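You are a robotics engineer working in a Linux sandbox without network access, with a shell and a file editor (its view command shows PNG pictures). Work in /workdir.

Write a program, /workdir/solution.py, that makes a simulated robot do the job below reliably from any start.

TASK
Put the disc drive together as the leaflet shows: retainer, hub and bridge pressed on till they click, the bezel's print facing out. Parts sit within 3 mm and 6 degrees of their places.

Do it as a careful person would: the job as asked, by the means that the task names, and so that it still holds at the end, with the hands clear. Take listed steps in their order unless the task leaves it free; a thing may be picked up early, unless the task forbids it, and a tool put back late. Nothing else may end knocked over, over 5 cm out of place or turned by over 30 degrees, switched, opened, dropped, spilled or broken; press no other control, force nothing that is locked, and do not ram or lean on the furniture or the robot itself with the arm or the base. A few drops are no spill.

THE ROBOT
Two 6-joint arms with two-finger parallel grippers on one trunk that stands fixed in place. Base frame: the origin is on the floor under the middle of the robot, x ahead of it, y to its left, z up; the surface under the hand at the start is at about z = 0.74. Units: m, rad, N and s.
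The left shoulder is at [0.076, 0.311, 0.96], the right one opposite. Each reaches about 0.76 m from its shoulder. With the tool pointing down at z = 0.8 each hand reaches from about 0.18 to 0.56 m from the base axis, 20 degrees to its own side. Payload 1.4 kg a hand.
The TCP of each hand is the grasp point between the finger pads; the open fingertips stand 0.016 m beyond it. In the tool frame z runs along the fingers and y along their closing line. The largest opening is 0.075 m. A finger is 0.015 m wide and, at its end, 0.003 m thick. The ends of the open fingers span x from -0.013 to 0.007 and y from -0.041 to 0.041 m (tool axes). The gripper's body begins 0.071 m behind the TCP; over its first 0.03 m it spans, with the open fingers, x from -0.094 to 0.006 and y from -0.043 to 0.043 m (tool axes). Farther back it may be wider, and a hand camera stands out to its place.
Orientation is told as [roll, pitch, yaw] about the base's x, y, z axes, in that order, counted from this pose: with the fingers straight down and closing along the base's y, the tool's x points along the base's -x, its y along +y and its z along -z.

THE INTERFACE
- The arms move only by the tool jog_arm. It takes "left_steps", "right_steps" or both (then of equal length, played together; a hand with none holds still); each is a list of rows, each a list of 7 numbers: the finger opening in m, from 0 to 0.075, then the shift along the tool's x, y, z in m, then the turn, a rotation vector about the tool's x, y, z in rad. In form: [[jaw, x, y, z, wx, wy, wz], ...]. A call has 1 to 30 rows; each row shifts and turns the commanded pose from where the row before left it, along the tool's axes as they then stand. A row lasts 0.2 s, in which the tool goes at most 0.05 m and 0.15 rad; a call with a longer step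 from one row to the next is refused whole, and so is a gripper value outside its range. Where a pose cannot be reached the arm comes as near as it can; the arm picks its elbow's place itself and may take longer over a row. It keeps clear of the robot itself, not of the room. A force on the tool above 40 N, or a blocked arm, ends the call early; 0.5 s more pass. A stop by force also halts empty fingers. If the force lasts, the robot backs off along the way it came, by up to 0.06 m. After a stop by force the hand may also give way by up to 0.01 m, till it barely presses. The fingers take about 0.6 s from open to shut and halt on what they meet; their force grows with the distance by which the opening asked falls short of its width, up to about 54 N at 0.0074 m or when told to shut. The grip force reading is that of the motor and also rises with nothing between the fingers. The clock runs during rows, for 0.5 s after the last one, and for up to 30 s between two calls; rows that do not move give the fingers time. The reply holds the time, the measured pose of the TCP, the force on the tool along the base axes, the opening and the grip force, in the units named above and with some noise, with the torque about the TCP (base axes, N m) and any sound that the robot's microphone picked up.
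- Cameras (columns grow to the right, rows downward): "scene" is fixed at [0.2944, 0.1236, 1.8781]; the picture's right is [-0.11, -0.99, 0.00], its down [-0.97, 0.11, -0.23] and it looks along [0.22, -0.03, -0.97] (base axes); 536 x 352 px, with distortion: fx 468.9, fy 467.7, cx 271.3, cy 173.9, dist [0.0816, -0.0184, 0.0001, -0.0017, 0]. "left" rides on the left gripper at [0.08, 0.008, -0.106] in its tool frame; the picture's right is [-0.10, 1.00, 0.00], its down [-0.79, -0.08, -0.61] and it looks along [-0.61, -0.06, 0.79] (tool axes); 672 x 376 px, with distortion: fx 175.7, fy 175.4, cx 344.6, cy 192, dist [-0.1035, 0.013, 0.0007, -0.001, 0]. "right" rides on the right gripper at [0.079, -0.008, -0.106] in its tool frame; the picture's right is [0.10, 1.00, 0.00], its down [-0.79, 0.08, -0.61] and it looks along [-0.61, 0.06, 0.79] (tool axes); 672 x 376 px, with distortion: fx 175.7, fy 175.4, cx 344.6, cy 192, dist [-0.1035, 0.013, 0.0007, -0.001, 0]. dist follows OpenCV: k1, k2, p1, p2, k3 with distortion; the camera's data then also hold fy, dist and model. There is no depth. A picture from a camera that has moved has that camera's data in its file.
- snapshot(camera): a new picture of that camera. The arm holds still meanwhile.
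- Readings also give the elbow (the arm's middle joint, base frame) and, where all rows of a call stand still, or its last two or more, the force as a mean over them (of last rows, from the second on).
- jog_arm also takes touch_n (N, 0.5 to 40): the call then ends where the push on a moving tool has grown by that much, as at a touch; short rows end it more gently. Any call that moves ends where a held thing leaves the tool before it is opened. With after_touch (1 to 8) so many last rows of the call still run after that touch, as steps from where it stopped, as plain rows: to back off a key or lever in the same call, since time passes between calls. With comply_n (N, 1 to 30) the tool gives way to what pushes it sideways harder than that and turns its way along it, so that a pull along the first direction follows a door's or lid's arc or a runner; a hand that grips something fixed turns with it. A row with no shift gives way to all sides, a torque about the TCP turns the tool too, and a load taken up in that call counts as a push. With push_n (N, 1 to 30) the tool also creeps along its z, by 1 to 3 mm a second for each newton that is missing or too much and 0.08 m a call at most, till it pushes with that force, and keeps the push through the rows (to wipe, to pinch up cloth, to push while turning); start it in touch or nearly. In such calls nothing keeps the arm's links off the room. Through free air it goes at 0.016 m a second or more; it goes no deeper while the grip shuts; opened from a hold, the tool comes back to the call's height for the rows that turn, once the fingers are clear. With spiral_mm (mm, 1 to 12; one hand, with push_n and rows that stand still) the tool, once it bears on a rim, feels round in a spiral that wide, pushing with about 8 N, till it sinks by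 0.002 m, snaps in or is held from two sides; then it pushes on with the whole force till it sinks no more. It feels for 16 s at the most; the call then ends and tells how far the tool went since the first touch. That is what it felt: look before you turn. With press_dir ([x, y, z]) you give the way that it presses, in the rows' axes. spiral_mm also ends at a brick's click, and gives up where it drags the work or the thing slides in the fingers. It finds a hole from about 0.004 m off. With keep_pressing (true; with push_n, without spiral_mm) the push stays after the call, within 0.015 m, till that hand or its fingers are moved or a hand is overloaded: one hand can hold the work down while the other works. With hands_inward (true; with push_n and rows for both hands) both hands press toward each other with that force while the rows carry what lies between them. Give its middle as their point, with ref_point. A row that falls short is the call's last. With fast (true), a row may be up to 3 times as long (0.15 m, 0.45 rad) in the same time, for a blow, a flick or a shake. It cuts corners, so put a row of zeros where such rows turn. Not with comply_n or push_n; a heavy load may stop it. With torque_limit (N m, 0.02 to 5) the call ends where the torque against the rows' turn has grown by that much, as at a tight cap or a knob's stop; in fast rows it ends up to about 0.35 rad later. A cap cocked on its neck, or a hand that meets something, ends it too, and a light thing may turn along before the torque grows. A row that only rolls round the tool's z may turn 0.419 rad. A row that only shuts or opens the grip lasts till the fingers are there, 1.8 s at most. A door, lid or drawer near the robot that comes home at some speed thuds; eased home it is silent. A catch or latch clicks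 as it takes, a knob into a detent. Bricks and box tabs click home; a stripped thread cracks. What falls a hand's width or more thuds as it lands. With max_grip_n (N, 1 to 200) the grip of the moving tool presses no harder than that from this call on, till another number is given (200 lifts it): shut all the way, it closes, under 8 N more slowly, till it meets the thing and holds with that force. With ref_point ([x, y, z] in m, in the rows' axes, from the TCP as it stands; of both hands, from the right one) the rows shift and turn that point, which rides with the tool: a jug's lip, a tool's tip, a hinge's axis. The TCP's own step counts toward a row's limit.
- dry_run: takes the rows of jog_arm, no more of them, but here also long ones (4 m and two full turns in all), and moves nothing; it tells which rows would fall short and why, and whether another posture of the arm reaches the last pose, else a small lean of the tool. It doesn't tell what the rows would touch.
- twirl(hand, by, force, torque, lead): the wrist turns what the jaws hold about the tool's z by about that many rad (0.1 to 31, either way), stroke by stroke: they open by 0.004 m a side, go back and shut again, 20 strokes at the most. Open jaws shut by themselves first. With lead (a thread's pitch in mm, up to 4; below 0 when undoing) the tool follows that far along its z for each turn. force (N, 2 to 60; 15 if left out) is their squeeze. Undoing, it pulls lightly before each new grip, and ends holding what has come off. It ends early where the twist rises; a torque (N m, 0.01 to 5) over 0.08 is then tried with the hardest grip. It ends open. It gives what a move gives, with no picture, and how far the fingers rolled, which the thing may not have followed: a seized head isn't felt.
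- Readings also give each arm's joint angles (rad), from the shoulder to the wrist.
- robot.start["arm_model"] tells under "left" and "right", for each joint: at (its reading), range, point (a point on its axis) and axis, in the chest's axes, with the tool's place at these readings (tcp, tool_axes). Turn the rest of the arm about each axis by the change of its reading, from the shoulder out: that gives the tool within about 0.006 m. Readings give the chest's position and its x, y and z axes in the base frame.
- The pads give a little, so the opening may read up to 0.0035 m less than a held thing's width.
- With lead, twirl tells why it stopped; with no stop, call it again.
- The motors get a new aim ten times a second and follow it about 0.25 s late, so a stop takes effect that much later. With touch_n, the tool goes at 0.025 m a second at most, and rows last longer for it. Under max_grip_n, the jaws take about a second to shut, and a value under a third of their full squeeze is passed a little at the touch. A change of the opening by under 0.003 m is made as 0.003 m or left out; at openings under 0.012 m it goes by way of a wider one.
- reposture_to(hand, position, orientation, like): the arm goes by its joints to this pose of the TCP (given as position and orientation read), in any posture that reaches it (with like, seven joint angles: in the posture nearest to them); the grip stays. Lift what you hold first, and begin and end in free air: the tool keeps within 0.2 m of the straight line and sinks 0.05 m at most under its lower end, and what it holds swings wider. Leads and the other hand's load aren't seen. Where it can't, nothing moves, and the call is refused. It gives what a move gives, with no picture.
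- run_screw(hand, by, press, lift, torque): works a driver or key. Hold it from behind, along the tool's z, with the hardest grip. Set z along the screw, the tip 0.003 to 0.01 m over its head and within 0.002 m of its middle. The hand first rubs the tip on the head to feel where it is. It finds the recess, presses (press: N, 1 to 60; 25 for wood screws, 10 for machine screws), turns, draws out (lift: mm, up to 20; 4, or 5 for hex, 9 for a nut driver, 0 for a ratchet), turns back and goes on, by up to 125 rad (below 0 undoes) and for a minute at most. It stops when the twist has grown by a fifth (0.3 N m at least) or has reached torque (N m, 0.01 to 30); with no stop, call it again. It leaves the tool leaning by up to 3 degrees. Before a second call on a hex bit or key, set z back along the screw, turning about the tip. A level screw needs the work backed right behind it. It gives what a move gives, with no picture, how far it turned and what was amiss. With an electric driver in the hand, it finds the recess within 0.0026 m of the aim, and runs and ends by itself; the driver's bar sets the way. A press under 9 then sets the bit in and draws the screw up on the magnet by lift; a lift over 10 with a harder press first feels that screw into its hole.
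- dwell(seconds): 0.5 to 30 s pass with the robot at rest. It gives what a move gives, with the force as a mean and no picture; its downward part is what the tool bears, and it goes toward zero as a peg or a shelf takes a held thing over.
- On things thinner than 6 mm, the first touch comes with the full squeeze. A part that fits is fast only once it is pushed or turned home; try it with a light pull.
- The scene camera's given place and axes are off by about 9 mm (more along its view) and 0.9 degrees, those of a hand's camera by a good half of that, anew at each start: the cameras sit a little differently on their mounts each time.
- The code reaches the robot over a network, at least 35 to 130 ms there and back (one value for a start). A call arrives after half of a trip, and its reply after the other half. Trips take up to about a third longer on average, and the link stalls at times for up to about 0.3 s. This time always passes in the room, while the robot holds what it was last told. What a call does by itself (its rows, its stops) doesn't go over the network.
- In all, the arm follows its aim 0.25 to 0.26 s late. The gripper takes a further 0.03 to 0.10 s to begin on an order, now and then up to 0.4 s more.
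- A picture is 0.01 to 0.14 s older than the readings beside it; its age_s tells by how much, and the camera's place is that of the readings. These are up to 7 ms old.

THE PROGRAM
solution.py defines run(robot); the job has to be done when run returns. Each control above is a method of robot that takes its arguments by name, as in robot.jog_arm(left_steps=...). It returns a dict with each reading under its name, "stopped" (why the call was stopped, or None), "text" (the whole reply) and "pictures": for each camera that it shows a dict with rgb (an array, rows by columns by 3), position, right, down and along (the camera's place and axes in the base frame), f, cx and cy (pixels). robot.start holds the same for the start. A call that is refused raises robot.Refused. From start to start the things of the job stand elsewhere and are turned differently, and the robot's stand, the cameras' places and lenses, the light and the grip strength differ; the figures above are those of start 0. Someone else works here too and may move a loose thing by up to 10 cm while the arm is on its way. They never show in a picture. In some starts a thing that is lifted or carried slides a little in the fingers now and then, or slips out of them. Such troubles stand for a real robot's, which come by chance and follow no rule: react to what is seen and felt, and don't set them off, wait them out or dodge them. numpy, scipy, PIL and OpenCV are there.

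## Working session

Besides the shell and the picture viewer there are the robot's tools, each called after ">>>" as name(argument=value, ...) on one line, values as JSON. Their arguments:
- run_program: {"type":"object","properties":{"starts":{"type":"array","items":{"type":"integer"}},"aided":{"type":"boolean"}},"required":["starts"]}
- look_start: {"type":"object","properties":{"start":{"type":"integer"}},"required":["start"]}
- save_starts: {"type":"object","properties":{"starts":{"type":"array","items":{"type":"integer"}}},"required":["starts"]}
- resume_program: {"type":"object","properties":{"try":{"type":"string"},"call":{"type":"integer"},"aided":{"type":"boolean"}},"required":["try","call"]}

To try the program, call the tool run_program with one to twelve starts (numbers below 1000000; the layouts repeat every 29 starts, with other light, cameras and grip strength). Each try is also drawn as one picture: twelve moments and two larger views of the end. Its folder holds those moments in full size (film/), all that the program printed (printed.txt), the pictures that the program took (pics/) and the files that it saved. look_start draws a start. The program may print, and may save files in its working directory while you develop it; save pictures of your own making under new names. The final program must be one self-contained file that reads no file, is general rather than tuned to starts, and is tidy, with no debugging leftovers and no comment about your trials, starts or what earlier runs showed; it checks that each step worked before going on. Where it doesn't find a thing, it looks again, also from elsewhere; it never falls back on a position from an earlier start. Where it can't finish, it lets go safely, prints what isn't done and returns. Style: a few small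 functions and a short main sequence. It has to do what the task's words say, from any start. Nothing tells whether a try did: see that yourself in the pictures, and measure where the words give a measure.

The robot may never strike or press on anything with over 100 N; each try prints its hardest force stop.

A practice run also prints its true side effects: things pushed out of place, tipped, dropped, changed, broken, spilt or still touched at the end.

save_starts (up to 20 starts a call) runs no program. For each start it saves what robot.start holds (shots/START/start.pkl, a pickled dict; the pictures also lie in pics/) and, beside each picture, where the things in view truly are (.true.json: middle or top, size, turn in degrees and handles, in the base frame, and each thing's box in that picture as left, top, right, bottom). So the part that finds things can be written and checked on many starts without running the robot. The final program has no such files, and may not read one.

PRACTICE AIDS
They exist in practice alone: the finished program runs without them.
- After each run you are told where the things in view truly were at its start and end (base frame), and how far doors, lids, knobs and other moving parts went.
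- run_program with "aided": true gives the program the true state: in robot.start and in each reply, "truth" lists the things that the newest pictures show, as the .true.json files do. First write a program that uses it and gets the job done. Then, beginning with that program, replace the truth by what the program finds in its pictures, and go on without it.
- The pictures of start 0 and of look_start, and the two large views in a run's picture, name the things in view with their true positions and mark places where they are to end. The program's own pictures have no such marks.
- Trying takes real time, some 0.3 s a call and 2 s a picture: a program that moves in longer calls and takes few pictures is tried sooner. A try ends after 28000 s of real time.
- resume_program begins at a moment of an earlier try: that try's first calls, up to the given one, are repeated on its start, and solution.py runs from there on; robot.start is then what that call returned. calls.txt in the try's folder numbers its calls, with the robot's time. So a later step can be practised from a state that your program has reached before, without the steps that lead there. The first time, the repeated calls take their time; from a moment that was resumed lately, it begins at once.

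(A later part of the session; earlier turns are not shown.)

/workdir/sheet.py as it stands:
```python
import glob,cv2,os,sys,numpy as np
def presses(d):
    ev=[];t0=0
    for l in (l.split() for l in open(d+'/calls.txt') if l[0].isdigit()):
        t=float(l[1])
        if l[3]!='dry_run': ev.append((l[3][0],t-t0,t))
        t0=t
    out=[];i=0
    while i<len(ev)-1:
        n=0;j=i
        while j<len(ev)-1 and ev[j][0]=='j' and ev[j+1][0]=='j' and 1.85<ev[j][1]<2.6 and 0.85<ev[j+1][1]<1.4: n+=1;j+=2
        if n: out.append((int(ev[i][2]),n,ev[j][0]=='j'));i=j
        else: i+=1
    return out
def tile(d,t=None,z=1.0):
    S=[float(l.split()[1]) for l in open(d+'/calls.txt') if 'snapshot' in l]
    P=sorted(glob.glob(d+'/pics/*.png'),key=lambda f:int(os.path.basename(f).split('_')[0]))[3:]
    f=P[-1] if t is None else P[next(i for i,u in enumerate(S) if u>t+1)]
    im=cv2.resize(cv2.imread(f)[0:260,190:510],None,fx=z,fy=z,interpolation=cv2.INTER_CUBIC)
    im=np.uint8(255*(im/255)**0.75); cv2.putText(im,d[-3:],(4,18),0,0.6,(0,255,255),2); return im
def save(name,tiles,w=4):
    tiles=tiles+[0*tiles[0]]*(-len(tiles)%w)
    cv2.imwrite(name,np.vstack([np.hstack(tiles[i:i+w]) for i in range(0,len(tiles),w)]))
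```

>>> run_program(starts=[459,460,461,462,463,488,1017,2040,30511,47002,123456,777777])

```text
start 459: the program ran to its end; ended at 1795 s after 1623 calls; force stops 0; side effects: none; picture: runs/037_start459/film.png
truly, at the start (base frame, m): drive frame middle [0.545, 0.057, 0.768], turned -85.0 degrees; orange damper middle [0.378, 0.105, 0.745], turned -105.0 degrees; orange damper middle [0.337, 0.184, 0.745], turned -177.0 degrees; blue damper middle [0.438, 0.187, 0.747], turned -164.0 degrees; blue damper middle [0.325, 0.055, 0.745], turned -28.0 degrees; white gear middle [0.351, -0.042, 0.747], turned 57.0 degrees; yellow gear middle [0.329, -0.127, 0.747], turned 139.0 degrees; grey gear middle [0.331, -0.211, 0.747], turned -9.0 degrees; laser deck middle [0.612, 0.268, 0.752], turned -5.0 degrees; white disc clamp middle [0.631, -0.123, 0.75], turned 82.0 degrees; front bezel middle [0.657, -0.277, 0.746], turned 4.0 degrees; red gear retainer middle [0.536, 0.175, 0.747], turned 46.0 degrees; black spindle hub middle [0.392, 0.254, 0.747], turned -44.0 degrees; clamp bridge middle [0.517, -0.146, 0.745], turned -101.0 degrees; small red valve middle [0.454, -0.331, 0.784], turned -82.0 degrees; blue can capacitor middle [0.518, -0.395, 0.79], turned -72.0 degrees
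truly, at the end (base frame, m): drive frame middle [0.34, 0.005, 0.768], turned -92.0 degrees; orange damper middle [0.328, -0.034, 0.75], turned -20.0 degrees; white gear middle [0.285, 0.044, 0.752], turned -93.0 degrees; yellow gear middle [0.284, 0.018, 0.757], turned -142.0 degrees; grey gear middle [0.283, -0.011, 0.762], turned 47.0 degrees; laser deck middle [0.374, 0.005, 0.767], turned -92.0 degrees; white disc clamp middle [0.346, 0.006, 0.797], turned 95.0 degrees; front bezel middle [0.243, 0.009, 0.758], turned -93.0 degrees; red gear retainer middle [0.283, -0.011, 0.775], turned -106.0 degrees; clamp bridge middle [0.346, 0.005, 0.792], turned -92.0 degrees; white caddy middle [0.36, 0.495, 0.756], turned -90.0 degrees; small red valve middle [0.454, -0.331, 0.784], turned -82.0 degrees; blue can capacitor middle [0.518, -0.395, 0.79], turned -72.0 degrees; small red valve middle [0.518, -0.331, 0.784], turned -102.0 degrees; big brown valve middle [0.582, -0.395, 0.803], turned -99.0 degrees; blue can capacitor middle [0.582, -0.331, 0.79], turned -84.0 degrees
blue damper: the blue damper is not where it was
deck: stopped in row 8 (left hand): the held thing left the tool; the commanded pose is now the measured one
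bezel: the fingers land on the bezel
bezel: the bezel does not go home
bezel: the frame is out of reach
bezel: the bezel does not go home

start 460: the program ran to its end; ended at 1136 s after 1206 calls; force stops 0; side effects: none; picture: runs/037_start460/film.png
truly, at the start (base frame, m): drive frame middle [0.613, -0.003, 0.768], turned -89.0 degrees; orange damper middle [0.454, 0.119, 0.747], turned 80.0 degrees; orange damper middle [0.732, 0.281, 0.747], turned 153.0 degrees; blue damper middle [0.44, 0.158, 0.745], turned -171.0 degrees; blue damper middle [0.368, 0.147, 0.745], turned 72.0 degrees; white gear middle [0.513, -0.285, 0.748], turned 67.0 degrees; yellow gear middle [0.395, -0.173, 0.747], turned -143.0 degrees; grey gear middle [0.342, -0.286, 0.747], turned -105.0 degrees; laser deck middle [0.602, 0.2, 0.752], turned 176.0 degrees; white disc clamp middle [0.525, -0.156, 0.75], turned -20.0 degrees; front bezel middle [0.734, -0.205, 0.755], turned -89.0 degrees; red gear retainer middle [0.477, -0.026, 0.747], turned -27.0 degrees; black spindle hub middle [0.431, 0.011, 0.746], turned -31.0 degrees; clamp bridge middle [0.648, -0.177, 0.745], turned -87.0 degrees; white caddy middle [0.41, 0.445, 0.756], turned -90.0 degrees; small red valve middle [0.504, -0.381, 0.784], turned -82.0 degrees
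truly, at the end (base frame, m): drive frame middle [0.337, 0.002, 0.767], turned -89.0 degrees; orange damper middle [0.328, -0.039, 0.749], turned 92.0 degrees; white gear middle [0.28, 0.036, 0.752], turned 110.0 degrees; yellow gear middle [0.281, 0.01, 0.757], turned -84.0 degrees; grey gear middle [0.281, -0.019, 0.762], turned -14.0 degrees; laser deck middle [0.371, 0.003, 0.766], turned -89.0 degrees; white disc clamp middle [0.342, 0.001, 0.796], turned -93.0 degrees; front bezel middle [0.239, -0.001, 0.758], turned -89.0 degrees; red gear retainer middle [0.281, -0.019, 0.775], turned 46.0 degrees; black spindle hub middle [0.342, 0.002, 0.777], turned -36.0 degrees; clamp bridge middle [0.343, 0.002, 0.791], turned 91.0 degrees; white caddy middle [0.41, 0.445, 0.756], turned -90.0 degrees; small red valve middle [0.504, -0.381, 0.784], turned -82.0 degrees; blue can capacitor middle [0.568, -0.445, 0.79], turned -72.0 degrees; small red valve middle [0.568, -0.381, 0.784], turned -102.0 degrees; red lens brush middle [0.565, 0.605, 0.79], turned 90.0 degrees
blue damper: the frame is not where it was

start 461: the program ran to its end; ended at 1074 s after 1222 calls; force stops 0; side effects: none; picture: runs/037_start461/film.png
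truly, at the start (base frame, m): drive frame middle [0.458, -0.052, 0.768], turned -90.0 degrees; orange damper middle [0.261, 0.155, 0.745], turned 38.0 degrees; orange damper middle [0.642, 0.251, 0.745], turned -172.0 degrees; blue damper middle [0.31, 0.218, 0.745], turned 79.0 degrees; blue damper middle [0.308, 0.037, 0.745], turned 160.0 degrees; white gear middle [0.459, -0.259, 0.748], turned 45.0 degrees; yellow gear middle [0.533, -0.204, 0.748], turned -100.0 degrees; grey gear middle [0.395, -0.345, 0.748], turned -138.0 degrees; laser deck middle [0.558, 0.135, 0.752], turned -100.0 degrees; white disc clamp middle [0.371, -0.171, 0.748], turned 92.0 degrees; front bezel middle [0.682, -0.308, 0.755], turned -127.0 degrees; red gear retainer middle [0.379, -0.23, 0.745], turned -29.0 degrees; black spindle hub middle [0.275, -0.011, 0.746], turned 99.0 degrees; clamp bridge middle [0.643, -0.082, 0.745], turned 67.0 degrees; small red valve middle [0.454, -0.431, 0.784], turned -82.0 degrees; small red valve middle [0.518, -0.431, 0.784], turned -102.0 degrees
truly, at the end (base frame, m): drive frame middle [0.335, 0.004, 0.768], turned -87.0 degrees; orange damper middle [0.327, -0.036, 0.75], turned 55.0 degrees; white gear middle [0.278, 0.037, 0.752], turned 122.0 degrees; yellow gear middle [0.278, 0.011, 0.757], turned 69.0 degrees; grey gear middle [0.28, -0.018, 0.762], turned -90.0 degrees; laser deck middle [0.369, 0.006, 0.767], turned -87.0 degrees; white disc clamp middle [0.341, 0.004, 0.797], turned 125.0 degrees; front bezel middle [0.238, -0.001, 0.758], turned -87.0 degrees; red gear retainer middle [0.28, -0.017, 0.775], turned 31.0 degrees; black spindle hub middle [0.34, 0.005, 0.778], turned 142.0 degrees; clamp bridge middle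 [0.341, 0.005, 0.792], turned 93.0 degrees; small red valve middle [0.454, -0.431, 0.784], turned -82.0 degrees; white caddy middle [0.36, 0.395, 0.756], turned -90.0 degrees; small red valve middle [0.518, -0.431, 0.784], turned -102.0 degrees; blue can capacitor middle [0.518, -0.495, 0.79], turned -72.0 degrees; red lens brush middle [0.515, 0.555, 0.79], turned 90.0 degrees
orange damper: the fingers do not get around the deck

start 462: the program ran to its end; ended at 940 s after 1055 calls; force stops 0; side effects: none; picture: runs/037_start462/film.png
truly, at the start (base frame, m): drive frame middle [0.545, -0.051, 0.768], turned -89.0 degrees; orange damper middle [0.342, 0.02, 0.745], turned 74.0 degrees; orange damper middle [0.237, -0.014, 0.745], turned 109.0 degrees; blue damper middle [0.479, 0.055, 0.747], turned 85.0 degrees; blue damper middle [0.289, -0.043, 0.745], turned 12.0 degrees; white gear middle [0.41, -0.217, 0.748], turned -98.0 degrees; yellow gear middle [0.38, -0.031, 0.747], turned 136.0 degrees; grey gear middle [0.455, -0.284, 0.748], turned 75.0 degrees; laser deck middle [0.512, 0.181, 0.752], turned 90.0 degrees; white disc clamp middle [0.383, -0.328, 0.748], turned -140.0 degrees; front bezel middle [0.674, -0.276, 0.755], turned -91.0 degrees; red gear retainer middle [0.637, -0.172, 0.747], turned -92.0 degrees; black spindle hub middle [0.578, 0.09, 0.748], turned 144.0 degrees; clamp bridge middle [0.582, -0.294, 0.745], turned -73.0 degrees; white caddy middle [0.36, 0.395, 0.756], turned -90.0 degrees; small red valve middle [0.454, -0.431, 0.784], turned -82.0 degrees
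truly, at the end (base frame, m): drive frame middle [0.339, 0.001, 0.768], turned -92.0 degrees; orange damper middle [0.331, 0.041, 0.75], turned 61.0 degrees; orange damper middle [0.328, -0.039, 0.75], turned 128.0 degrees; blue damper middle [0.42, 0.038, 0.751], turned -105.0 degrees; white gear middle [0.285, 0.038, 0.752], turned -41.0 degrees; yellow gear middle [0.284, 0.013, 0.757], turned 122.0 degrees; grey gear middle [0.283, -0.017, 0.762], turned 149.0 degrees; laser deck middle [0.374, 0.0, 0.767], turned -92.0 degrees; white disc clamp middle [0.344, 0.0, 0.797], turned -83.0 degrees; front bezel middle [0.243, 0.003, 0.758], turned -92.0 degrees; red gear retainer middle [0.283, -0.017, 0.775], turned -93.0 degrees; black spindle hub middle [0.345, 0.001, 0.778], turned 141.0 degrees; clamp bridge middle [0.345, 0.001, 0.792], turned 88.0 degrees; small red valve middle [0.454, -0.431, 0.784], turned -82.0 degrees; white caddy middle [0.36, 0.395, 0.756], turned -90.0 degrees; small red valve middle [0.518, -0.431, 0.784], turned -102.0 degrees

start 463: the program ran to its end; ended at 860 s after 970 calls; force stops 0; side effects: none; picture: runs/037_start463/film.png
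truly, at the start (base frame, m): drive frame middle [0.562, -0.021, 0.768], turned -95.0 degrees; orange damper middle [0.591, 0.294, 0.747], turned 84.0 degrees; orange damper middle [0.323, 0.178, 0.745], turned 15.0 degrees; blue damper middle [0.39, 0.117, 0.745], turned 179.0 degrees; blue damper middle [0.52, 0.226, 0.747], turned 59.0 degrees; white gear middle [0.482, 0.123, 0.748], turned -96.0 degrees; yellow gear middle [0.291, -0.162, 0.747], turned 178.0 degrees; grey gear middle [0.296, 0.005, 0.747], turned 116.0 degrees; laser deck middle [0.632, 0.145, 0.752], turned 100.0 degrees; white disc clamp middle [0.353, -0.141, 0.748], turned 137.0 degrees; front bezel middle [0.525, -0.157, 0.755], turned 175.0 degrees; red gear retainer middle [0.528, 0.142, 0.747], turned 88.0 degrees; black spindle hub middle [0.53, 0.274, 0.748], turned -80.0 degrees; clamp bridge middle [0.482, -0.26, 0.745], turned -27.0 degrees; white caddy middle [0.36, 0.445, 0.756], turned -90.0 degrees; small red valve middle [0.454, -0.381, 0.784], turned -82.0 degrees
truly, at the end (base frame, m): drive frame middle [0.337, 0.002, 0.768], turned -89.0 degrees; orange damper middle [0.327, -0.039, 0.75], turned 30.0 degrees; white gear middle [0.281, 0.037, 0.752], turned -81.0 degrees; yellow gear middle [0.281, 0.011, 0.757], turned -125.0 degrees; grey gear middle [0.281, -0.018, 0.762], turned 118.0 degrees; laser deck middle [0.371, 0.003, 0.767], turned -89.0 degrees; white disc clamp middle [0.343, 0.001, 0.797], turned 167.0 degrees; front bezel middle [0.24, -0.001, 0.758], turned -90.0 degrees; red gear retainer middle [0.281, -0.018, 0.775], turned 163.0 degrees; black spindle hub middle [0.342, 0.002, 0.778], turned -155.0 degrees; clamp bridge middle [0.343, 0.002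, 0.792], turned 91.0 degrees; small red valve middle [0.454, -0.381, 0.784], turned -82.0 degrees; white caddy middle [0.36, 0.445, 0.756], turned -90.0 degrees; blue can capacitor middle [0.518, -0.445, 0.79], turned -72.0 degrees; small red valve middle [0.518, -0.381, 0.784], turned -102.0 degrees; big brown valve middle [0.582, -0.445, 0.803], turned -99.0 degrees

start 488: the program ran to its end; ended at 1048 s after 1170 calls; force stops 0; side effects: none; picture: runs/037_start488/film.png
truly, at the start (base frame, m): drive frame middle [0.545, 0.057, 0.768], turned -85.0 degrees; orange damper middle [0.378, 0.105, 0.745], turned -105.0 degrees; orange damper middle [0.337, 0.184, 0.745], turned -177.0 degrees; blue damper middle [0.438, 0.187, 0.747], turned -164.0 degrees; blue damper middle [0.325, 0.054, 0.745], turned -28.0 degrees; white gear middle [0.351, -0.042, 0.747], turned 57.0 degrees; yellow gear middle [0.328, -0.127, 0.747], turned 139.0 degrees; grey gear middle [0.331, -0.211, 0.747], turned -9.0 degrees; laser deck middle [0.612, 0.267, 0.752], turned -5.0 degrees; white disc clamp middle [0.631, -0.123, 0.75], turned 82.0 degrees; front bezel middle [0.657, -0.277, 0.746], turned 4.0 degrees; red gear retainer middle [0.536, 0.174, 0.747], turned 46.0 degrees; black spindle hub middle [0.392, 0.254, 0.747], turned -44.0 degrees; clamp bridge middle [0.517, -0.146, 0.745], turned -101.0 degrees; small red valve middle [0.454, -0.331, 0.784], turned -82.0 degrees; small red valve middle [0.518, -0.331, 0.784], turned -102.0 degrees
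truly, at the end (base frame, m): drive frame middle [0.337, 0.008, 0.768], turned -92.0 degrees; orange damper middle [0.326, -0.032, 0.75], turned 17.0 degrees; white gear middle [0.282, 0.046, 0.752], turned 12.0 degrees; yellow gear middle [0.282, 0.02, 0.757], turned -148.0 degrees; grey gear middle [0.28, -0.009, 0.762], turned 48.0 degrees; laser deck middle [0.372, 0.007, 0.767], turned -92.0 degrees; white disc clamp middle [0.343, 0.009, 0.797], turned 82.0 degrees; front bezel middle [0.24, 0.012, 0.758], turned -92.0 degrees; red gear retainer middle [0.281, -0.009, 0.775], turned 120.0 degrees; black spindle hub middle [0.343, 0.008, 0.778], turned -16.0 degrees; clamp bridge middle [0.343, 0.008, 0.792], turned -92.0 degrees; white caddy middle [0.36, 0.495, 0.756], turned -90.0 degrees; small red valve middle [0.454, -0.331, 0.784], turned -82.0 degrees; blue can capacitor middle [0.518, -0.395, 0.79], turned -72.0 degrees; small red valve middle [0.518, -0.331, 0.784], turned -102.0 degrees; big brown valve middle [0.582, -0.395, 0.803], turned -99.0 degrees

start 1017: the program ran to its end; ended at 1142 s after 1195 calls; force stops 0; side effects: none; picture: runs/037_start1017/film.png
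truly, at the start (base frame, m): drive frame middle [0.562, -0.084, 0.768], turned -100.0 degrees; orange damper middle [0.442, 0.207, 0.747], turned -128.0 degrees; blue damper middle [0.385, 0.147, 0.745], turned 126.0 degrees; blue damper middle [0.265, 0.116, 0.745], turned 84.0 degrees; white gear middle [0.271, -0.347, 0.747], turned -174.0 degrees; yellow gear middle [0.479, -0.234, 0.748], turned -83.0 degrees; grey gear middle [0.663, -0.334, 0.748], turned 121.0 degrees; laser deck middle [0.633, 0.173, 0.752], turned 95.0 degrees; white disc clamp middle [0.637, -0.227, 0.75], turned 11.0 degrees; front bezel middle [0.572, -0.281, 0.755], turned -89.0 degrees; black spindle hub middle [0.385, -0.031, 0.746], turned -111.0 degrees; clamp bridge middle [0.345, -0.274, 0.744], turned -94.0 degrees; small red valve middle [0.454, -0.431, 0.784], turned -82.0 degrees; white caddy middle [0.36, 0.395, 0.756], turned -90.0 degrees; small red valve middle [0.518, -0.431, 0.784], turned -102.0 degrees; red lens brush middle [0.515, 0.555, 0.79], turned 90.0 degrees
truly, at the end (base frame, m): drive frame middle [0.334, -0.006, 0.768], turned -87.0 degrees; orange damper middle [0.326, -0.046, 0.75], turned -112.0 degrees; white gear middle [0.276, 0.027, 0.752], turned -56.0 degrees; yellow gear middle [0.277, 0.001, 0.757], turned -20.0 degrees; grey gear middle [0.279, -0.027, 0.762], turned 110.0 degrees; laser deck middle [0.368, -0.004, 0.767], turned -87.0 degrees; white disc clamp middle [0.339, -0.006, 0.797], turned 58.0 degrees; front bezel middle [0.237, -0.011, 0.758], turned -87.0 degrees; red gear retainer middle [0.279, -0.028, 0.775], turned 164.0 degrees; black spindle hub middle [0.339, -0.006, 0.778], turned -60.0 degrees; clamp bridge middle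 [0.34, -0.006, 0.792], turned -87.0 degrees; small red valve middle [0.454, -0.431, 0.784], turned -82.0 degrees; white caddy middle [0.36, 0.395, 0.756], turned -90.0 degrees; small red valve middle [0.518, -0.431, 0.784], turned -102.0 degrees; blue can capacitor middle [0.518, -0.495, 0.79], turned -72.0 degrees; red lens brush middle [0.515, 0.555, 0.79], turned 90.0 degrees
bezel: the bezel does not go home

start 2040: the program ran to its end; ended at 1105 s after 1200 calls; force stops 1, the hardest at 40 N; side effects: none; picture: runs/037_start2040/film.png
truly, at the start (base frame, m): drive frame middle [0.547, 0.053, 0.768], turned -96.0 degrees; orange damper middle [0.428, 0.324, 0.747], turned -64.0 degrees; orange damper middle [0.643, 0.194, 0.747], turned -61.0 degrees; blue damper middle [0.357, 0.157, 0.745], turned -160.0 degrees; blue damper middle [0.681, 0.176, 0.747], turned 122.0 degrees; white gear middle [0.425, -0.071, 0.748], turned -168.0 degrees; yellow gear middle [0.392, -0.268, 0.748], turned 84.0 degrees; grey gear middle [0.361, -0.069, 0.747], turned -150.0 degrees; laser deck middle [0.293, 0.066, 0.751], turned -179.0 degrees; white disc clamp middle [0.495, -0.111, 0.75], turned 115.0 degrees; front bezel middle [0.667, -0.123, 0.755], turned -98.0 degrees; red gear retainer middle [0.317, -0.138, 0.745], turned -118.0 degrees; black spindle hub middle [0.531, 0.219, 0.748], turned -137.0 degrees; clamp bridge middle [0.594, -0.2, 0.745], turned -85.0 degrees; small red valve middle [0.454, -0.331, 0.784], turned -82.0 degrees; small red valve middle [0.518, -0.331, 0.784], turned -102.0 degrees
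truly, at the end (base frame, m): drive frame middle [0.339, 0.005, 0.768], turned -88.0 degrees; orange damper middle [0.33, -0.036, 0.75], turned 6.0 degrees; white gear middle [0.282, 0.039, 0.752], turned -98.0 degrees; yellow gear middle [0.283, 0.013, 0.757], turned 75.0 degrees; grey gear middle [0.284, -0.016, 0.762], turned -78.0 degrees; laser deck middle [0.373, 0.007, 0.767], turned -89.0 degrees; white disc clamp middle [0.344, 0.004, 0.797], turned -124.0 degrees; front bezel middle [0.242, 0.002, 0.758], turned -88.0 degrees; red gear retainer middle [0.283, -0.016, 0.775], turned -102.0 degrees; black spindle hub middle [0.344, 0.006, 0.778], turned -47.0 degrees; clamp bridge middle [0.345, 0.005, 0.792], turned -88.0 degrees; white caddy middle [0.36, 0.495, 0.756], turned -90.0 degrees; small red valve middle [0.454, -0.331, 0.784], turned -82.0 degrees; blue can capacitor middle [0.518, -0.395, 0.79], turned -72.0 degrees; small red valve middle [0.518, -0.331, 0.784], turned -102.0 degrees; big brown valve middle [0.582, -0.395, 0.803], turned -99.0 degrees
orange damper: the orange damper is not where it was

start 30511: the program ran to its end; ended at 978 s after 1016 calls; force stops 0; side effects: none; picture: runs/037_start30511/film.png
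truly, at the start (base frame, m): drive frame middle [0.659, -0.004, 0.768], turned -179.0 degrees; orange damper middle [0.405, 0.145, 0.745], turned -143.0 degrees; orange damper middle [0.469, 0.174, 0.747], turned -36.0 degrees; blue damper middle [0.48, -0.032, 0.747], turned -56.0 degrees; blue damper middle [0.512, 0.211, 0.747], turned 39.0 degrees; white gear middle [0.402, 0.049, 0.747], turned -47.0 degrees; yellow gear middle [0.685, -0.309, 0.748], turned -55.0 degrees; grey gear middle [0.546, -0.212, 0.748], turned -17.0 degrees; laser deck middle [0.509, 0.07, 0.752], turned -89.0 degrees; white disc clamp middle [0.368, -0.231, 0.748], turned -96.0 degrees; front bezel middle [0.658, -0.183, 0.755], turned 39.0 degrees; red gear retainer middle [0.515, -0.036, 0.747], turned -167.0 degrees; black spindle hub middle [0.361, 0.249, 0.746], turned -13.0 degrees; clamp bridge middle [0.386, -0.153, 0.745], turned -1.0 degrees; small red valve middle [0.504, -0.381, 0.784], turned -82.0 degrees; small red valve middle [0.568, -0.381, 0.784], turned -102.0 degrees
truly, at the end (base frame, m): drive frame middle [0.337, -0.007, 0.767], turned -91.0 degrees; orange damper middle [0.327, -0.047, 0.749], turned 165.0 degrees; white gear middle [0.282, 0.03, 0.752], turned -78.0 degrees; yellow gear middle [0.282, 0.004, 0.757], turned -41.0 degrees; grey gear middle [0.281, -0.025, 0.762], turned -62.0 degrees; laser deck middle [0.372, -0.007, 0.766], turned -91.0 degrees; white disc clamp middle [0.343, -0.008, 0.796], turned -67.0 degrees; front bezel middle [0.24, -0.005, 0.758], turned -90.0 degrees; red gear retainer middle [0.281, -0.025, 0.775], turned -49.0 degrees; clamp bridge middle [0.343, -0.007, 0.791], turned 89.0 degrees; white caddy middle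 [0.41, 0.445, 0.756], turned -90.0 degrees; small red valve middle [0.504, -0.381, 0.784], turned -82.0 degrees; blue can capacitor middle [0.568, -0.445, 0.79], turned -72.0 degrees; small red valve middle [0.568, -0.381, 0.784], turned -102.0 degrees; red lens brush middle [0.565, 0.605, 0.79], turned 90.0 degrees; big brown valve middle [0.632, -0.445, 0.803], turned -99.0 degrees

start 47002: the program ran to its end; ended at 983 s after 1110 calls; force stops 0; side effects: none; picture: runs/037_start47002/film.png
truly, at the start (base frame, m): drive frame middle [0.595, -0.024, 0.768], turned -80.0 degrees; orange damper middle [0.394, 0.127, 0.745], turned 96.0 degrees; orange damper middle [0.558, 0.102, 0.747], turned 114.0 degrees; blue damper middle [0.424, 0.21, 0.745], turned -116.0 degrees; blue damper middle [0.345, 0.247, 0.745], turned 158.0 degrees; white gear middle [0.421, -0.114, 0.747], turned 164.0 degrees; yellow gear middle [0.323, -0.227, 0.747], turned 167.0 degrees; grey gear middle [0.422, -0.002, 0.747], turned 115.0 degrees; laser deck middle [0.644, 0.202, 0.752], turned 112.0 degrees; white disc clamp middle [0.333, -0.318, 0.748], turned 57.0 degrees; front bezel middle [0.508, -0.184, 0.755], turned -3.0 degrees; red gear retainer middle [0.528, -0.328, 0.747], turned 128.0 degrees; black spindle hub middle [0.496, 0.212, 0.748], turned 55.0 degrees; clamp bridge middle [0.685, -0.235, 0.745], turned 91.0 degrees; small red valve middle [0.504, -0.381, 0.784], turned -82.0 degrees; blue can capacitor middle [0.568, -0.445, 0.79], turned -72.0 degrees
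truly, at the end (base frame, m): drive frame middle [0.338, 0.007, 0.767], turned -89.0 degrees; orange damper middle [0.328, -0.033, 0.749], turned 151.0 degrees; white gear middle [0.281, 0.043, 0.752], turned -136.0 degrees; yellow gear middle [0.282, 0.017, 0.757], turned -115.0 degrees; grey gear middle [0.282, -0.012, 0.762], turned 130.0 degrees; laser deck middle [0.372, 0.008, 0.766], turned -89.0 degrees; white disc clamp middle [0.344, 0.007, 0.796], turned 103.0 degrees; front bezel middle [0.241, 0.006, 0.758], turned -89.0 degrees; red gear retainer middle [0.282, -0.012, 0.775], turned -112.0 degrees; black spindle hub middle [0.343, 0.008, 0.777], turned 58.0 degrees; clamp bridge middle [0.344, 0.007, 0.791], turned 91.0 degrees; white caddy middle [0.41, 0.445, 0.756], turned -90.0 degrees; small red valve middle [0.504, -0.381, 0.784], turned -82.0 degrees; blue can capacitor middle [0.568, -0.445, 0.79], turned -72.0 degrees; small red valve middle [0.568, -0.381, 0.784], turned -102.0 degrees; red lens brush middle [0.565, 0.605, 0.79], turned 90.0 degrees

start 123456: the program ran to its end; ended at 999 s after 1106 calls; force stops 0; side effects: none; picture: runs/037_start123456/film.png
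truly, at the start (base frame, m): drive frame middle [0.659, -0.004, 0.768], turned -179.0 degrees; orange damper middle [0.405, 0.145, 0.745], turned -143.0 degrees; orange damper middle [0.469, 0.174, 0.747], turned -36.0 degrees; blue damper middle [0.48, -0.032, 0.747], turned -56.0 degrees; blue damper middle [0.512, 0.211, 0.747], turned 39.0 degrees; white gear middle [0.402, 0.049, 0.747], turned -47.0 degrees; yellow gear middle [0.685, -0.309, 0.748], turned -55.0 degrees; grey gear middle [0.546, -0.212, 0.748], turned -17.0 degrees; laser deck middle [0.509, 0.07, 0.752], turned -89.0 degrees; white disc clamp middle [0.368, -0.231, 0.748], turned -96.0 degrees; front bezel middle [0.658, -0.183, 0.755], turned 39.0 degrees; red gear retainer middle [0.515, -0.036, 0.747], turned -167.0 degrees; black spindle hub middle [0.361, 0.249, 0.746], turned -13.0 degrees; clamp bridge middle [0.386, -0.153, 0.745], turned -1.0 degrees; white caddy middle [0.41, 0.445, 0.756], turned -90.0 degrees; small red valve middle [0.504, -0.381, 0.784], turned -82.0 degrees
truly, at the end (base frame, m): drive frame middle [0.338, 0.001, 0.767], turned -91.0 degrees; orange damper middle [0.327, -0.039, 0.749], turned -76.0 degrees; blue damper middle [0.417, -0.04, 0.749], turned 119.0 degrees; white gear middle [0.282, 0.038, 0.752], turned -80.0 degrees; yellow gear middle [0.282, 0.012, 0.757], turned -16.0 degrees; grey gear middle [0.281, -0.017, 0.762], turned -63.0 degrees; laser deck middle [0.372, 0.0, 0.766], turned -91.0 degrees; white disc clamp middle [0.343, 0.0, 0.796], turned -68.0 degrees; front bezel middle [0.24, 0.003, 0.758], turned -91.0 degrees; red gear retainer middle [0.281, -0.017, 0.775], turned -33.0 degrees; clamp bridge middle [0.344, 0.001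, 0.791], turned 89.0 degrees; white caddy middle [0.41, 0.445, 0.756], turned -90.0 degrees; small red valve middle [0.504, -0.381, 0.784], turned -82.0 degrees; white cartridge fuse middle [0.504, -0.445, 0.757], turned 90.0 degrees; blue can capacitor middle [0.568, -0.445, 0.79], turned -72.0 degrees; small red valve middle [0.568, -0.381, 0.784], turned -102.0 degrees

start 777777: the program ran to its end; ended at 1014 s after 1109 calls; force stops 0; side effects: none; picture: runs/037_start777777/film.png
truly, at the start (base frame, m): drive frame middle [0.458, -0.052, 0.768], turned -90.0 degrees; orange damper middle [0.261, 0.155, 0.745], turned 38.0 degrees; orange damper middle [0.642, 0.251, 0.745], turned -172.0 degrees; blue damper middle [0.31, 0.218, 0.745], turned 79.0 degrees; blue damper middle [0.308, 0.037, 0.745], turned 160.0 degrees; white gear middle [0.459, -0.259, 0.748], turned 45.0 degrees; yellow gear middle [0.533, -0.204, 0.748], turned -100.0 degrees; grey gear middle [0.395, -0.345, 0.748], turned -138.0 degrees; laser deck middle [0.558, 0.135, 0.752], turned -100.0 degrees; white disc clamp middle [0.371, -0.171, 0.748], turned 92.0 degrees; front bezel middle [0.682, -0.308, 0.755], turned -127.0 degrees; red gear retainer middle [0.379, -0.23, 0.745], turned -29.0 degrees; black spindle hub middle [0.275, -0.011, 0.746], turned 99.0 degrees; clamp bridge middle [0.643, -0.082, 0.745], turned 67.0 degrees; small red valve middle [0.454, -0.431, 0.784], turned -82.0 degrees; blue can capacitor middle [0.518, -0.495, 0.79], turned -72.0 degrees
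truly, at the end (base frame, m): drive frame middle [0.341, 0.004, 0.768], turned -90.0 degrees; orange damper middle [0.331, -0.036, 0.75], turned 30.0 degrees; orange damper middle [0.33, 0.044, 0.75], turned -18.0 degrees; white gear middle [0.285, 0.04, 0.752], turned 149.0 degrees; yellow gear middle [0.285, 0.014, 0.757], turned 66.0 degrees; grey gear middle [0.285, -0.015, 0.762], turned -73.0 degrees; laser deck middle [0.375, 0.004, 0.767], turned -90.0 degrees; white disc clamp middle [0.346, 0.004, 0.797], turned 122.0 degrees; front bezel middle [0.244, 0.003, 0.758], turned -90.0 degrees; red gear retainer middle [0.285, -0.015, 0.775], turned 16.0 degrees; black spindle hub middle [0.346, 0.004, 0.778], turned 139.0 degrees; clamp bridge middle [0.347, 0.004, 0.792], turned 90.0 degrees; small red valve middle [0.454, -0.431, 0.784], turned -82.0 degrees; white caddy middle [0.36, 0.395, 0.756], turned -90.0 degrees; small red valve middle [0.518, -0.431, 0.784], turned -102.0 degrees; blue can capacitor middle [0.518, -0.495, 0.79], turned -72.0 degrees
white gear: the white gear is not where it was
```

```bash
cd /workdir; python3 - <<'E'
from sheet import *
for d in sorted(glob.glob('runs/037_start*')):
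    p=presses(d); print(d[14:],' '.join(f"{t}:{n}{'C' if c else '-'}" for t,n,c in p[6:]))
E
for r in 032_start368 017_start119 017_start121; do echo == $r; grep -B11 -A9 "press 29" runs/$r/log.txt | grep -v "nudge\|moved\|^    look" | sed -E 's/ +/ /g' | cut -c1-190 | head -26; done
```

```text
1017 616:1- 664:2C 748:1- 808:2C 860:2C 928:1- 988:1- 1128:1-
123456 632:1- 687:2C 743:1- 789:2C 839:2C 879:1- 985:1-
2040 676:1- 718:2C 802:1- 837:2C 928:3C 989:1- 1025:1C 1091:1-
30511 624:1- 663:2C 715:1- 762:2C 813:3C 865:1- 964:1-
459 661:1- 722:2C 906:1- 946:1C 1002:3C 1086:1- 1345:1C 1437:1- 1656:1- 1781:1-
460 696:1- 741:2C 798:1- 871:2C 964:2C 1007:1- 1051:1C 1120:1-
461 678:1- 723:2C 763:1- 812:2C 899:3C 953:1- 995:1C 1060:1-
462 552:1- 628:2C 685:1- 745:2C 796:2C 835:1- 868:1C 926:1-
463 530:1- 564:2C 640:1- 706:2C 756:3C 800:1- 846:1-
47002 514:1- 654:2C 743:1- 789:2C 870:3C 922:1- 968:1-
488 516:1- 555:1- 604:2C 671:1- 707:1C 760:3C 839:1- 1033:1-
777777 645:1- 687:2C 730:1- 773:2C 855:3C 897:1- 937:1C 1000:1-
== 032_start368
 hold 0.361 [ -0. -0.19 -0.9 -12.63 -4.28 18.48] hole [0. 0.] err [-0.8 0.4 -0.4] true-seat [-2. 2. 15.] tilt 0
 line_up 10 height 6.697 off [-0.53 -0.8 0.06 -3.22 2. 0.91]
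 sink 13.697 short 0.635 [ 2. 33. 0. -5. 2. 0.]
 hold 0.415 [-0.02 -0.19 -0.93 -3.52 -4.6 17.02] hole [0. 0.] err [-0.4 0.5 -0.6] true-seat [ 0. -0. 3.] tilt 1
 SUNK 0 5.553 [ 0.4 -0.41 2.45 14.81 4.68 -1.73]
 hold 0.399 [ -1.03 -0.2 -0.58 -8.35 -10.59 17.36] hole [0. 0.] err [ 0.6 0.5 -0.2] true-seat [ 0. -0. 3.] tilt 1
 press 10 [ 0.8 1.6 12.8] [-0.49 0. -2.58 0.57 2.16 0.1 ] 1
 press 16 [ 0.1 0.6 17.4] [-2.13 -0.35 -3.29 -3.28 6.87 2.14] 1
 press 23 [-0.6 -0.2 25. ] [-2.95 -0.61 -4.3 -6.12 6.68 4.04] 1
 press 29 [ 2.3 3.4 30.3] [ -4.77 -2.83 -8.02 -12.51 17.59 2.15] 1
 hold 0.383 [ 0.11 -0.16 -0.95 -18.01 -23.11 12.15] hole [0. 0.] err [-0.8 0.8 -0.7] true-seat [ 0. -0. 1.] tilt 0
 HOME 0 -0.025
 hold 0.427 [ 0.04 -0.15 -0.92 -14.13 -23. 11.91] hole [0. 0.] err [-0.7 0.6 -0.7] true-seat [ 0. -0. 1.] tilt 0
DONE bridge 0.561 0.605 [ 0.69 -0.69 -0.62 -3.15 -16.28 -5.31] err [-0. 0. -1.] true-seat [ 0. -0. 1.] tilt 0
STEP clamp 0
== 017_start119
 hold 0.599 [ -1.17 0.01 -0.21 -13.24 -12.41 0.6 ] hole [0. 0.] err [-0.1 0.1 -0.7] true-seat [-1. 1. 13.] tilt 0
 line_up 3 height 4.297 off [-0.12 0.29 -0.05 1.4 0.79 -0.21]
 sink 11.297 short 0.042 [ 2. 28. 0. -7. 0. 0.]
 hold 0.55 [ -0.64 0.13 -0.46 -6.35 -12.07 1.91] hole [0. 0.] err [-0.8 0.1 -1.1] true-seat [0. 0. 3.] tilt 1
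 SUNK 0 6.063 [ 0.77 -0.03 1.93 12.35 10.09 0.15]
 hold 0.551 [ -0.63 0.12 -0.42 -7. -11.68 1.76] hole [0. 0.] err [-0.8 0.2 -1.1] true-seat [0. 0. 3.] tilt 1
 press 10 [ 1.7 0.9 12.7] [-1.09 0.83 -3.45 2.66 1.71 1.99] 1
 press 16 [ 1.1 2.8 20.1] [-1.57 1.18 -3.48 0.94 4.37 3.01] 1
 press 23 [ 0.1 1.7 25.2] [-2.73 -0.95 -5.66 -4.07 10.94 -0.03] 1
 press 29 [ 2.3 5.1 30.3] [-3.54 -1.72 -6.99 -4.98 12.97 0.96] 1
 hold 0.597 [ -0.61 0.06 -0.52 -16.72 -25.8 1.01] hole [0. 0.] err [-0.9 0.5 -1.3] true-seat [0. 0. 1.] tilt 0
 HOME 0 -0.369
TROUBLE the bridge does not go home ['persist', 'mount', 'seat_part', 'push_home']
STEP bridge 1
 PUT 0.373 [ 0.31 -0.16]
 hold 0.67 [ -0.59 0.12 -0.29 -11.55 -23.66 1.44] hole [0. 0.] err [164.4 -23.9 25.4] true-seat [0.9 0. 3. ] tilt 1
 sink 58.838 short 52.079 [ 7. 86. -80. 85. 5. 4.]
== 017_start121
 hold 0.124 [-1.61 -0.73 -0. 0. -0. -0. ] hole [0. 0.] err [ -0.3 -1.5 -12.9] true-seat [ 2.2 3.2 24.5] tilt 12
 line_up 5 height 4.635 off [-0.64 0.07 0.08 -0.07 3. 0.81]
 sink 11.635 short -0.838 [ 0. 33. 0. 1. 0. 0.]
 hold 0.225 [ 0.65 -1.36 0. 0. 0. -0. ] hole [0. 0.] err [ 0.9 0.1 -12.6] true-seat [-1.9 0.4 12.5] tilt 14
 SUNK 0 7.131 [-0.21 1.19 -0.14 4.17 14.26 -0.76]
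 hold 0.226 [ 0.49 -1.59 0. 0. -0. -0. ] hole [0. 0.] err [ 1. -0.1 -12.6] true-seat [-1.9 0.4 12.5] tilt 14
 press 10 [ 1.8 -3.7 14.7] [-1.4 0.02 -2.72 0.53 2.78 -1.94] 0
 press 16 [ 2.2 -3.6 20.6] [-1.45 0.42 -2.33 1.09 1.95 -1.97] 0
 press 23 [-0.8 1.1 26.4] [-0.88 0.64 -2.58 2.17 3.91 0.06] 0
 press 29 [ 1.4 -1.2 31.5] [-2.78 3.34 -7.21 12.91 11.21 1.09] 0
 hold 0.225 [ 0.6 -1.51 0. 0. 0. -0. ] hole [0. 0.] err [ 1.5 -0.6 -12.8] true-seat [-1.9 0.4 11.5] tilt 14
 HOME 0 -1.565
TROUBLE the retainer does not go home ['persist', 'mount', 'seat_part', 'push_home']
STEP retainer 1
 PUT 0.068 [0.47 0.21]
 hold 0.282 [-0.27 -1.44 0. 0. 0. -0. ] hole [0. 0.] err [ 3.8 -0.8 -12.6] true-seat [-229.9 206.5 63.5] tilt 13
 sink 12.693 short 5.377 [ 0. 25. -12. 11. 0. 2.]
--
 hold 0.156 [-0.02 -1.52 0. 0. -0. -0. ] hole [0. 0.] err [ 1.6 0.2 -6.1] true-seat [ 0.1 1.3 18.5] tilt 73
 line_up 4 height 5.418 off [-0.26 -0.54 -0.03 -2.5 1.74 -1.12]
 sink 12.418 short 2.987 [ 0. 26. -2. 0. 2. 0.]
 hold 0.149 [-0.6 -0.46 0. 0. -0. 0. ] hole [0. 0.] err [ 1. -0.8 -6.3] true-seat [-4. -0.6 9.5] tilt 72
 SUNK 0 3.843 [-1.34 3.03 3.17 14. 3.47 0.7 ]
 hold 0.156 [-0.69 -0.5 0. -0. 0. -0. ] hole [0. 0.] err [ 1.1 -0.8 -6.4] true-seat [-4. -0.6 9.5] tilt 72
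 press 10 [ 0.7 0.8 13.2] [-1.14 1.22 -1.13 5.24 3.06 -2.99] 0
 press 16 [ 1.9 -0.3 20.4] [-1.32 1.56 -1.89 5.86 5.81 -2.21] 0
```

```bash
cd /workdir && python3 - <<'E'
from sheet import *
d='runs/037_start459'
S=[float(l.split()[1]) for l in open(d+'/calls.txt') if 'snapshot' in l]
P=sorted(glob.glob(d+'/pics/*.png'),key=lambda f:int(os.path.basename(f).split('_')[0]))[3:]
print([(i,int(t),os.path.basename(p).split('_')[1][0]) for i,(t,p) in enumerate(zip(S,P)) if 1435<t<1625])
idx=[i for i,t in enumerate(S) if 1437<t<1600]
T=[]
for i in idx[:24]:
    im=cv2.resize(cv2.imread(P[i]),None,fx=.48,fy=.48,interpolation=cv2.INTER_AREA); cv2.putText(im,str(int(S[i])),(4,18),0,0.6,(0,255,255),2);T.append(im)
save('m459.png',T,6)
E
sed -n 1,12p sv.py 2>/dev/null | cut -c1-200; ls *.py | tr '\n' ' '
```

```text
[(351, 1438, 'l'), (352, 1445, 'l'), (353, 1460, 'l'), (354, 1463, 'l'), (355, 1466, 'l'), (356, 1469, 'l'), (357, 1472, 'l'), (358, 1479, 'r'), (359, 1482, 'r'), (360, 1485, 'r'), (361, 1488, 'r'), (362, 1492, 'r'), (363, 1528, 'l'), (364, 1531, 'l'), (365, 1534, 'l'), (366, 1537, 'l'), (367, 1540, 'l'), (368, 1547, 'r'), (369, 1550, 'r'), (370, 1553, 'r'), (371, 1556, 'r'), (372, 1560, 'r'), (373, 1596, 'l'), (374, 1599, 'l'), (375, 1601, 'l'), (376, 1603, 'l'), (377, 1605, 'l'), (378, 1607, 'l'), (379, 1616, 'l'), (380, 1619, 'l'), (381, 1622, 'l'), (382, 1624, 'l')]
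"""replay of recorded surveys"""
from lib import *
import lib,glob
from plot import grid
lib.log=lambda *a:None
class Fake:
    def snapshot(s,camera): return dict(pictures={camera:s.o['picture']},truth=s.o['truth'],text='')
def starts():return sorted({int(f.split('start')[1].split('/')[0]) for f in glob.glob('runs/*/survey.pkl')}-set(range(58)))
def load(s):
    st,out=pickle.load(open(sorted(glob.glob(f'runs/*_start{s}/survey.pkl'))[-1],'rb'));f=Fake();c=Cell(f,st);views=[];truth={}
    for o in out:
        for t in o['truth']:truth[t['name'],tuple(np.round(t['centre'],2))]=t
an.py an2.py an3.py ba.py cam.py chk35.py chk36.py dev.py ed.py final.py fr.py kin.py lay.py lib.py models.py plan_test.py plot.py rp.py sheet.py show.py solution.py sv.py t.py t2.py t3.py t4.py t5.py t6.py t7.py vis.py where.py 
```

View /workdir/m459.png

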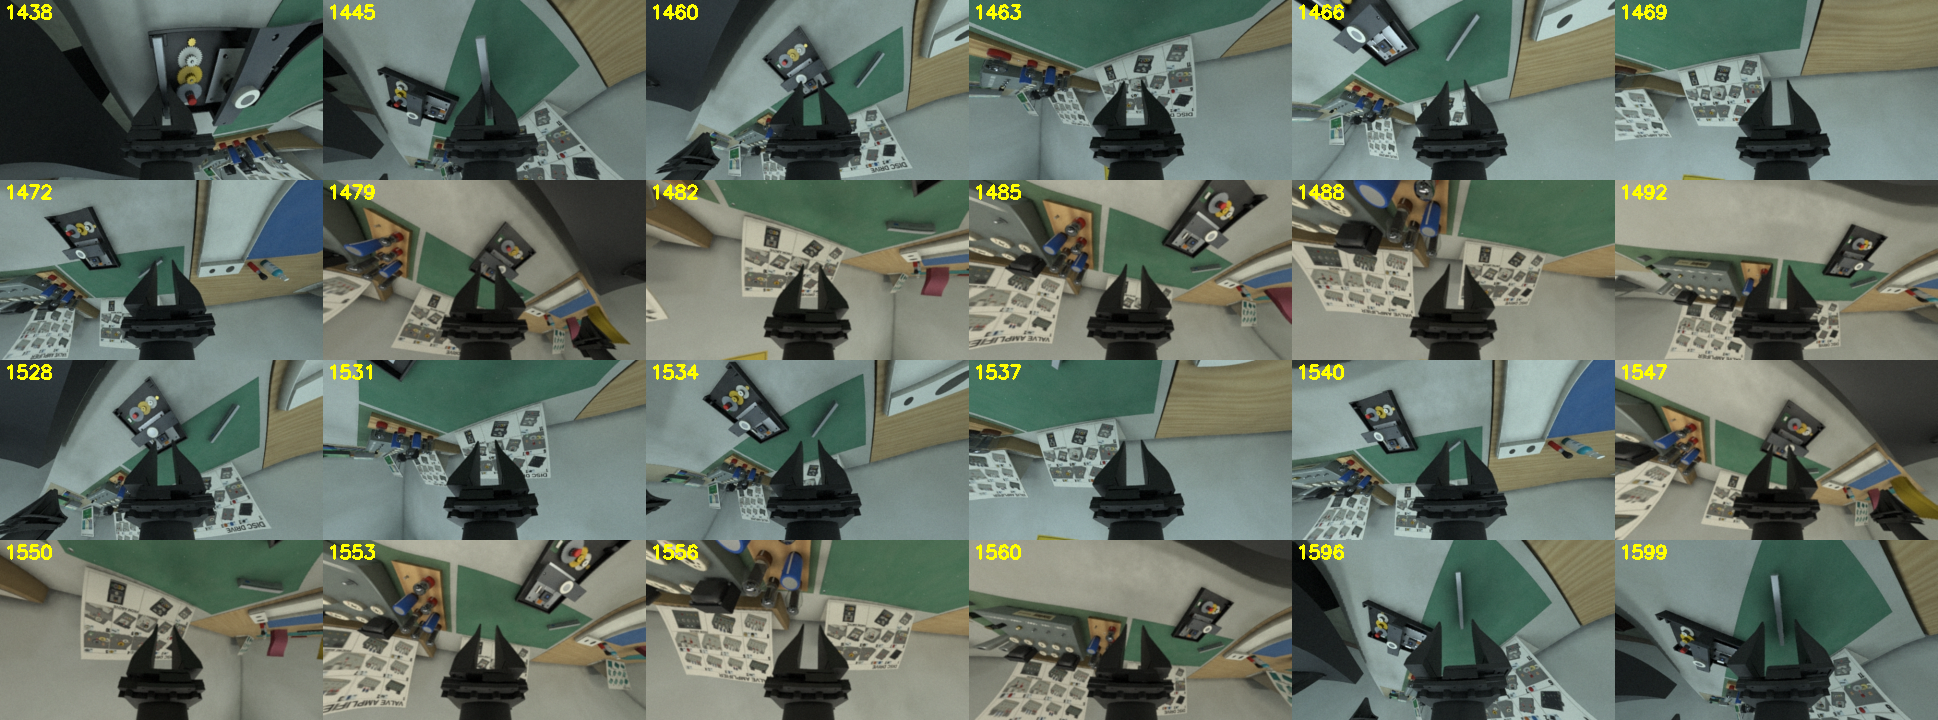

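>>> save_starts(starts=[459,435,447,454,456,457,458,1017])

```text
shots/459: start.pkl, pics/000_scene.true.json, pics/000_right.true.json, pics/000_left.true.json
shots/435: start.pkl, pics/000_scene.true.json, pics/000_right.true.json, pics/000_left.true.json
shots/447: start.pkl, pics/000_scene.true.json, pics/000_right.true.json, pics/000_left.true.json
shots/454: start.pkl, pics/000_scene.true.json, pics/000_right.true.json, pics/000_left.true.json
shots/456: start.pkl, pics/000_scene.true.json, pics/000_right.true.json, pics/000_left.true.json
shots/457: start.pkl, pics/000_scene.true.json, pics/000_right.true.json, pics/000_left.true.json
shots/458: start.pkl, pics/000_scene.true.json, pics/000_right.true.json, pics/000_left.true.json
shots/1017: start.pkl, pics/000_scene.true.json, pics/000_right.true.json, pics/000_left.true.json
```

```bash
cd /workdir && cmp solution.py old/solution_v10.py; cat runs/037_start459/pics/005_left.json | head -c 900; echo; sed -n '/^def find_frame/,/^def covers/p' src/j_find.py
```

```text
def find_frame(cell, views):
    """Search the table for the frame, and set both arms' readings right by it."""
    frame, fits = cell.frame, []
    guesses = [guess @ flat(0, 0, 0, yaw) for guess in candidates(views, frame, [], 3) for yaw in ACROSS]
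    for guess in guesses + [frame.pose] * (frame.pose is not None):
        mounted = [(part.shape, guess @ part.in_frame) for part in cell.parts if part.in_frame is not None]
        for view in sorted(views, key=lambda view: resemblance(view, FRAME, guess, [])[1])[-4:]:
            fits.append((*locate(view, FRAME, guess, spread(8, 8, 0.05, 0.06), mounted, tries=3)[:2], view))
    *_, (_, second, _), (T, _, best) = sorted(fits, key=lambda fit: fit[1])
    log('FRAME', [round(fit[1] * 100) for fit in fits])  # DEV
    if second < 0.45:
        raise Trouble('the frame is not to be seen')
    frame.pose = T
    cell.frame_moved(30)
    cell.track(best, T)
    for view in views:
        if view is not best:
            cell.track(view)
    for view in views:
        view.pose = view.arm.true_pose(view.q, view.arm.error) @ view.arm.mount


def covers(part, T):cat: runs/037_start459/pics/005_left.json: No such file or directory
```

```bash
cd /workdir && ls runs/037_start459/pics | sort -n | sed -n 7,10p; cat $(ls runs/037_start459/pics/00[1-9]*.json | head -1) | tr -d ' \n' | head -c 900
```

```text
006_left.json
006_left.png
007_left.json
007_left.png
{"position":[0.2919,0.1175,1.0264],"right":[0.477,0.8789,-0.0047],"down":[0.6927,-0.3727,0.6175],"along":[0.541,-0.2978,-0.7865],"f":175.7,"cx":344.6,"cy":192.0,"fy":175.4,"dist":[-0.1035,0.013,0.0007,-0.001,0],"model":"radial","age_s":0.131}
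```

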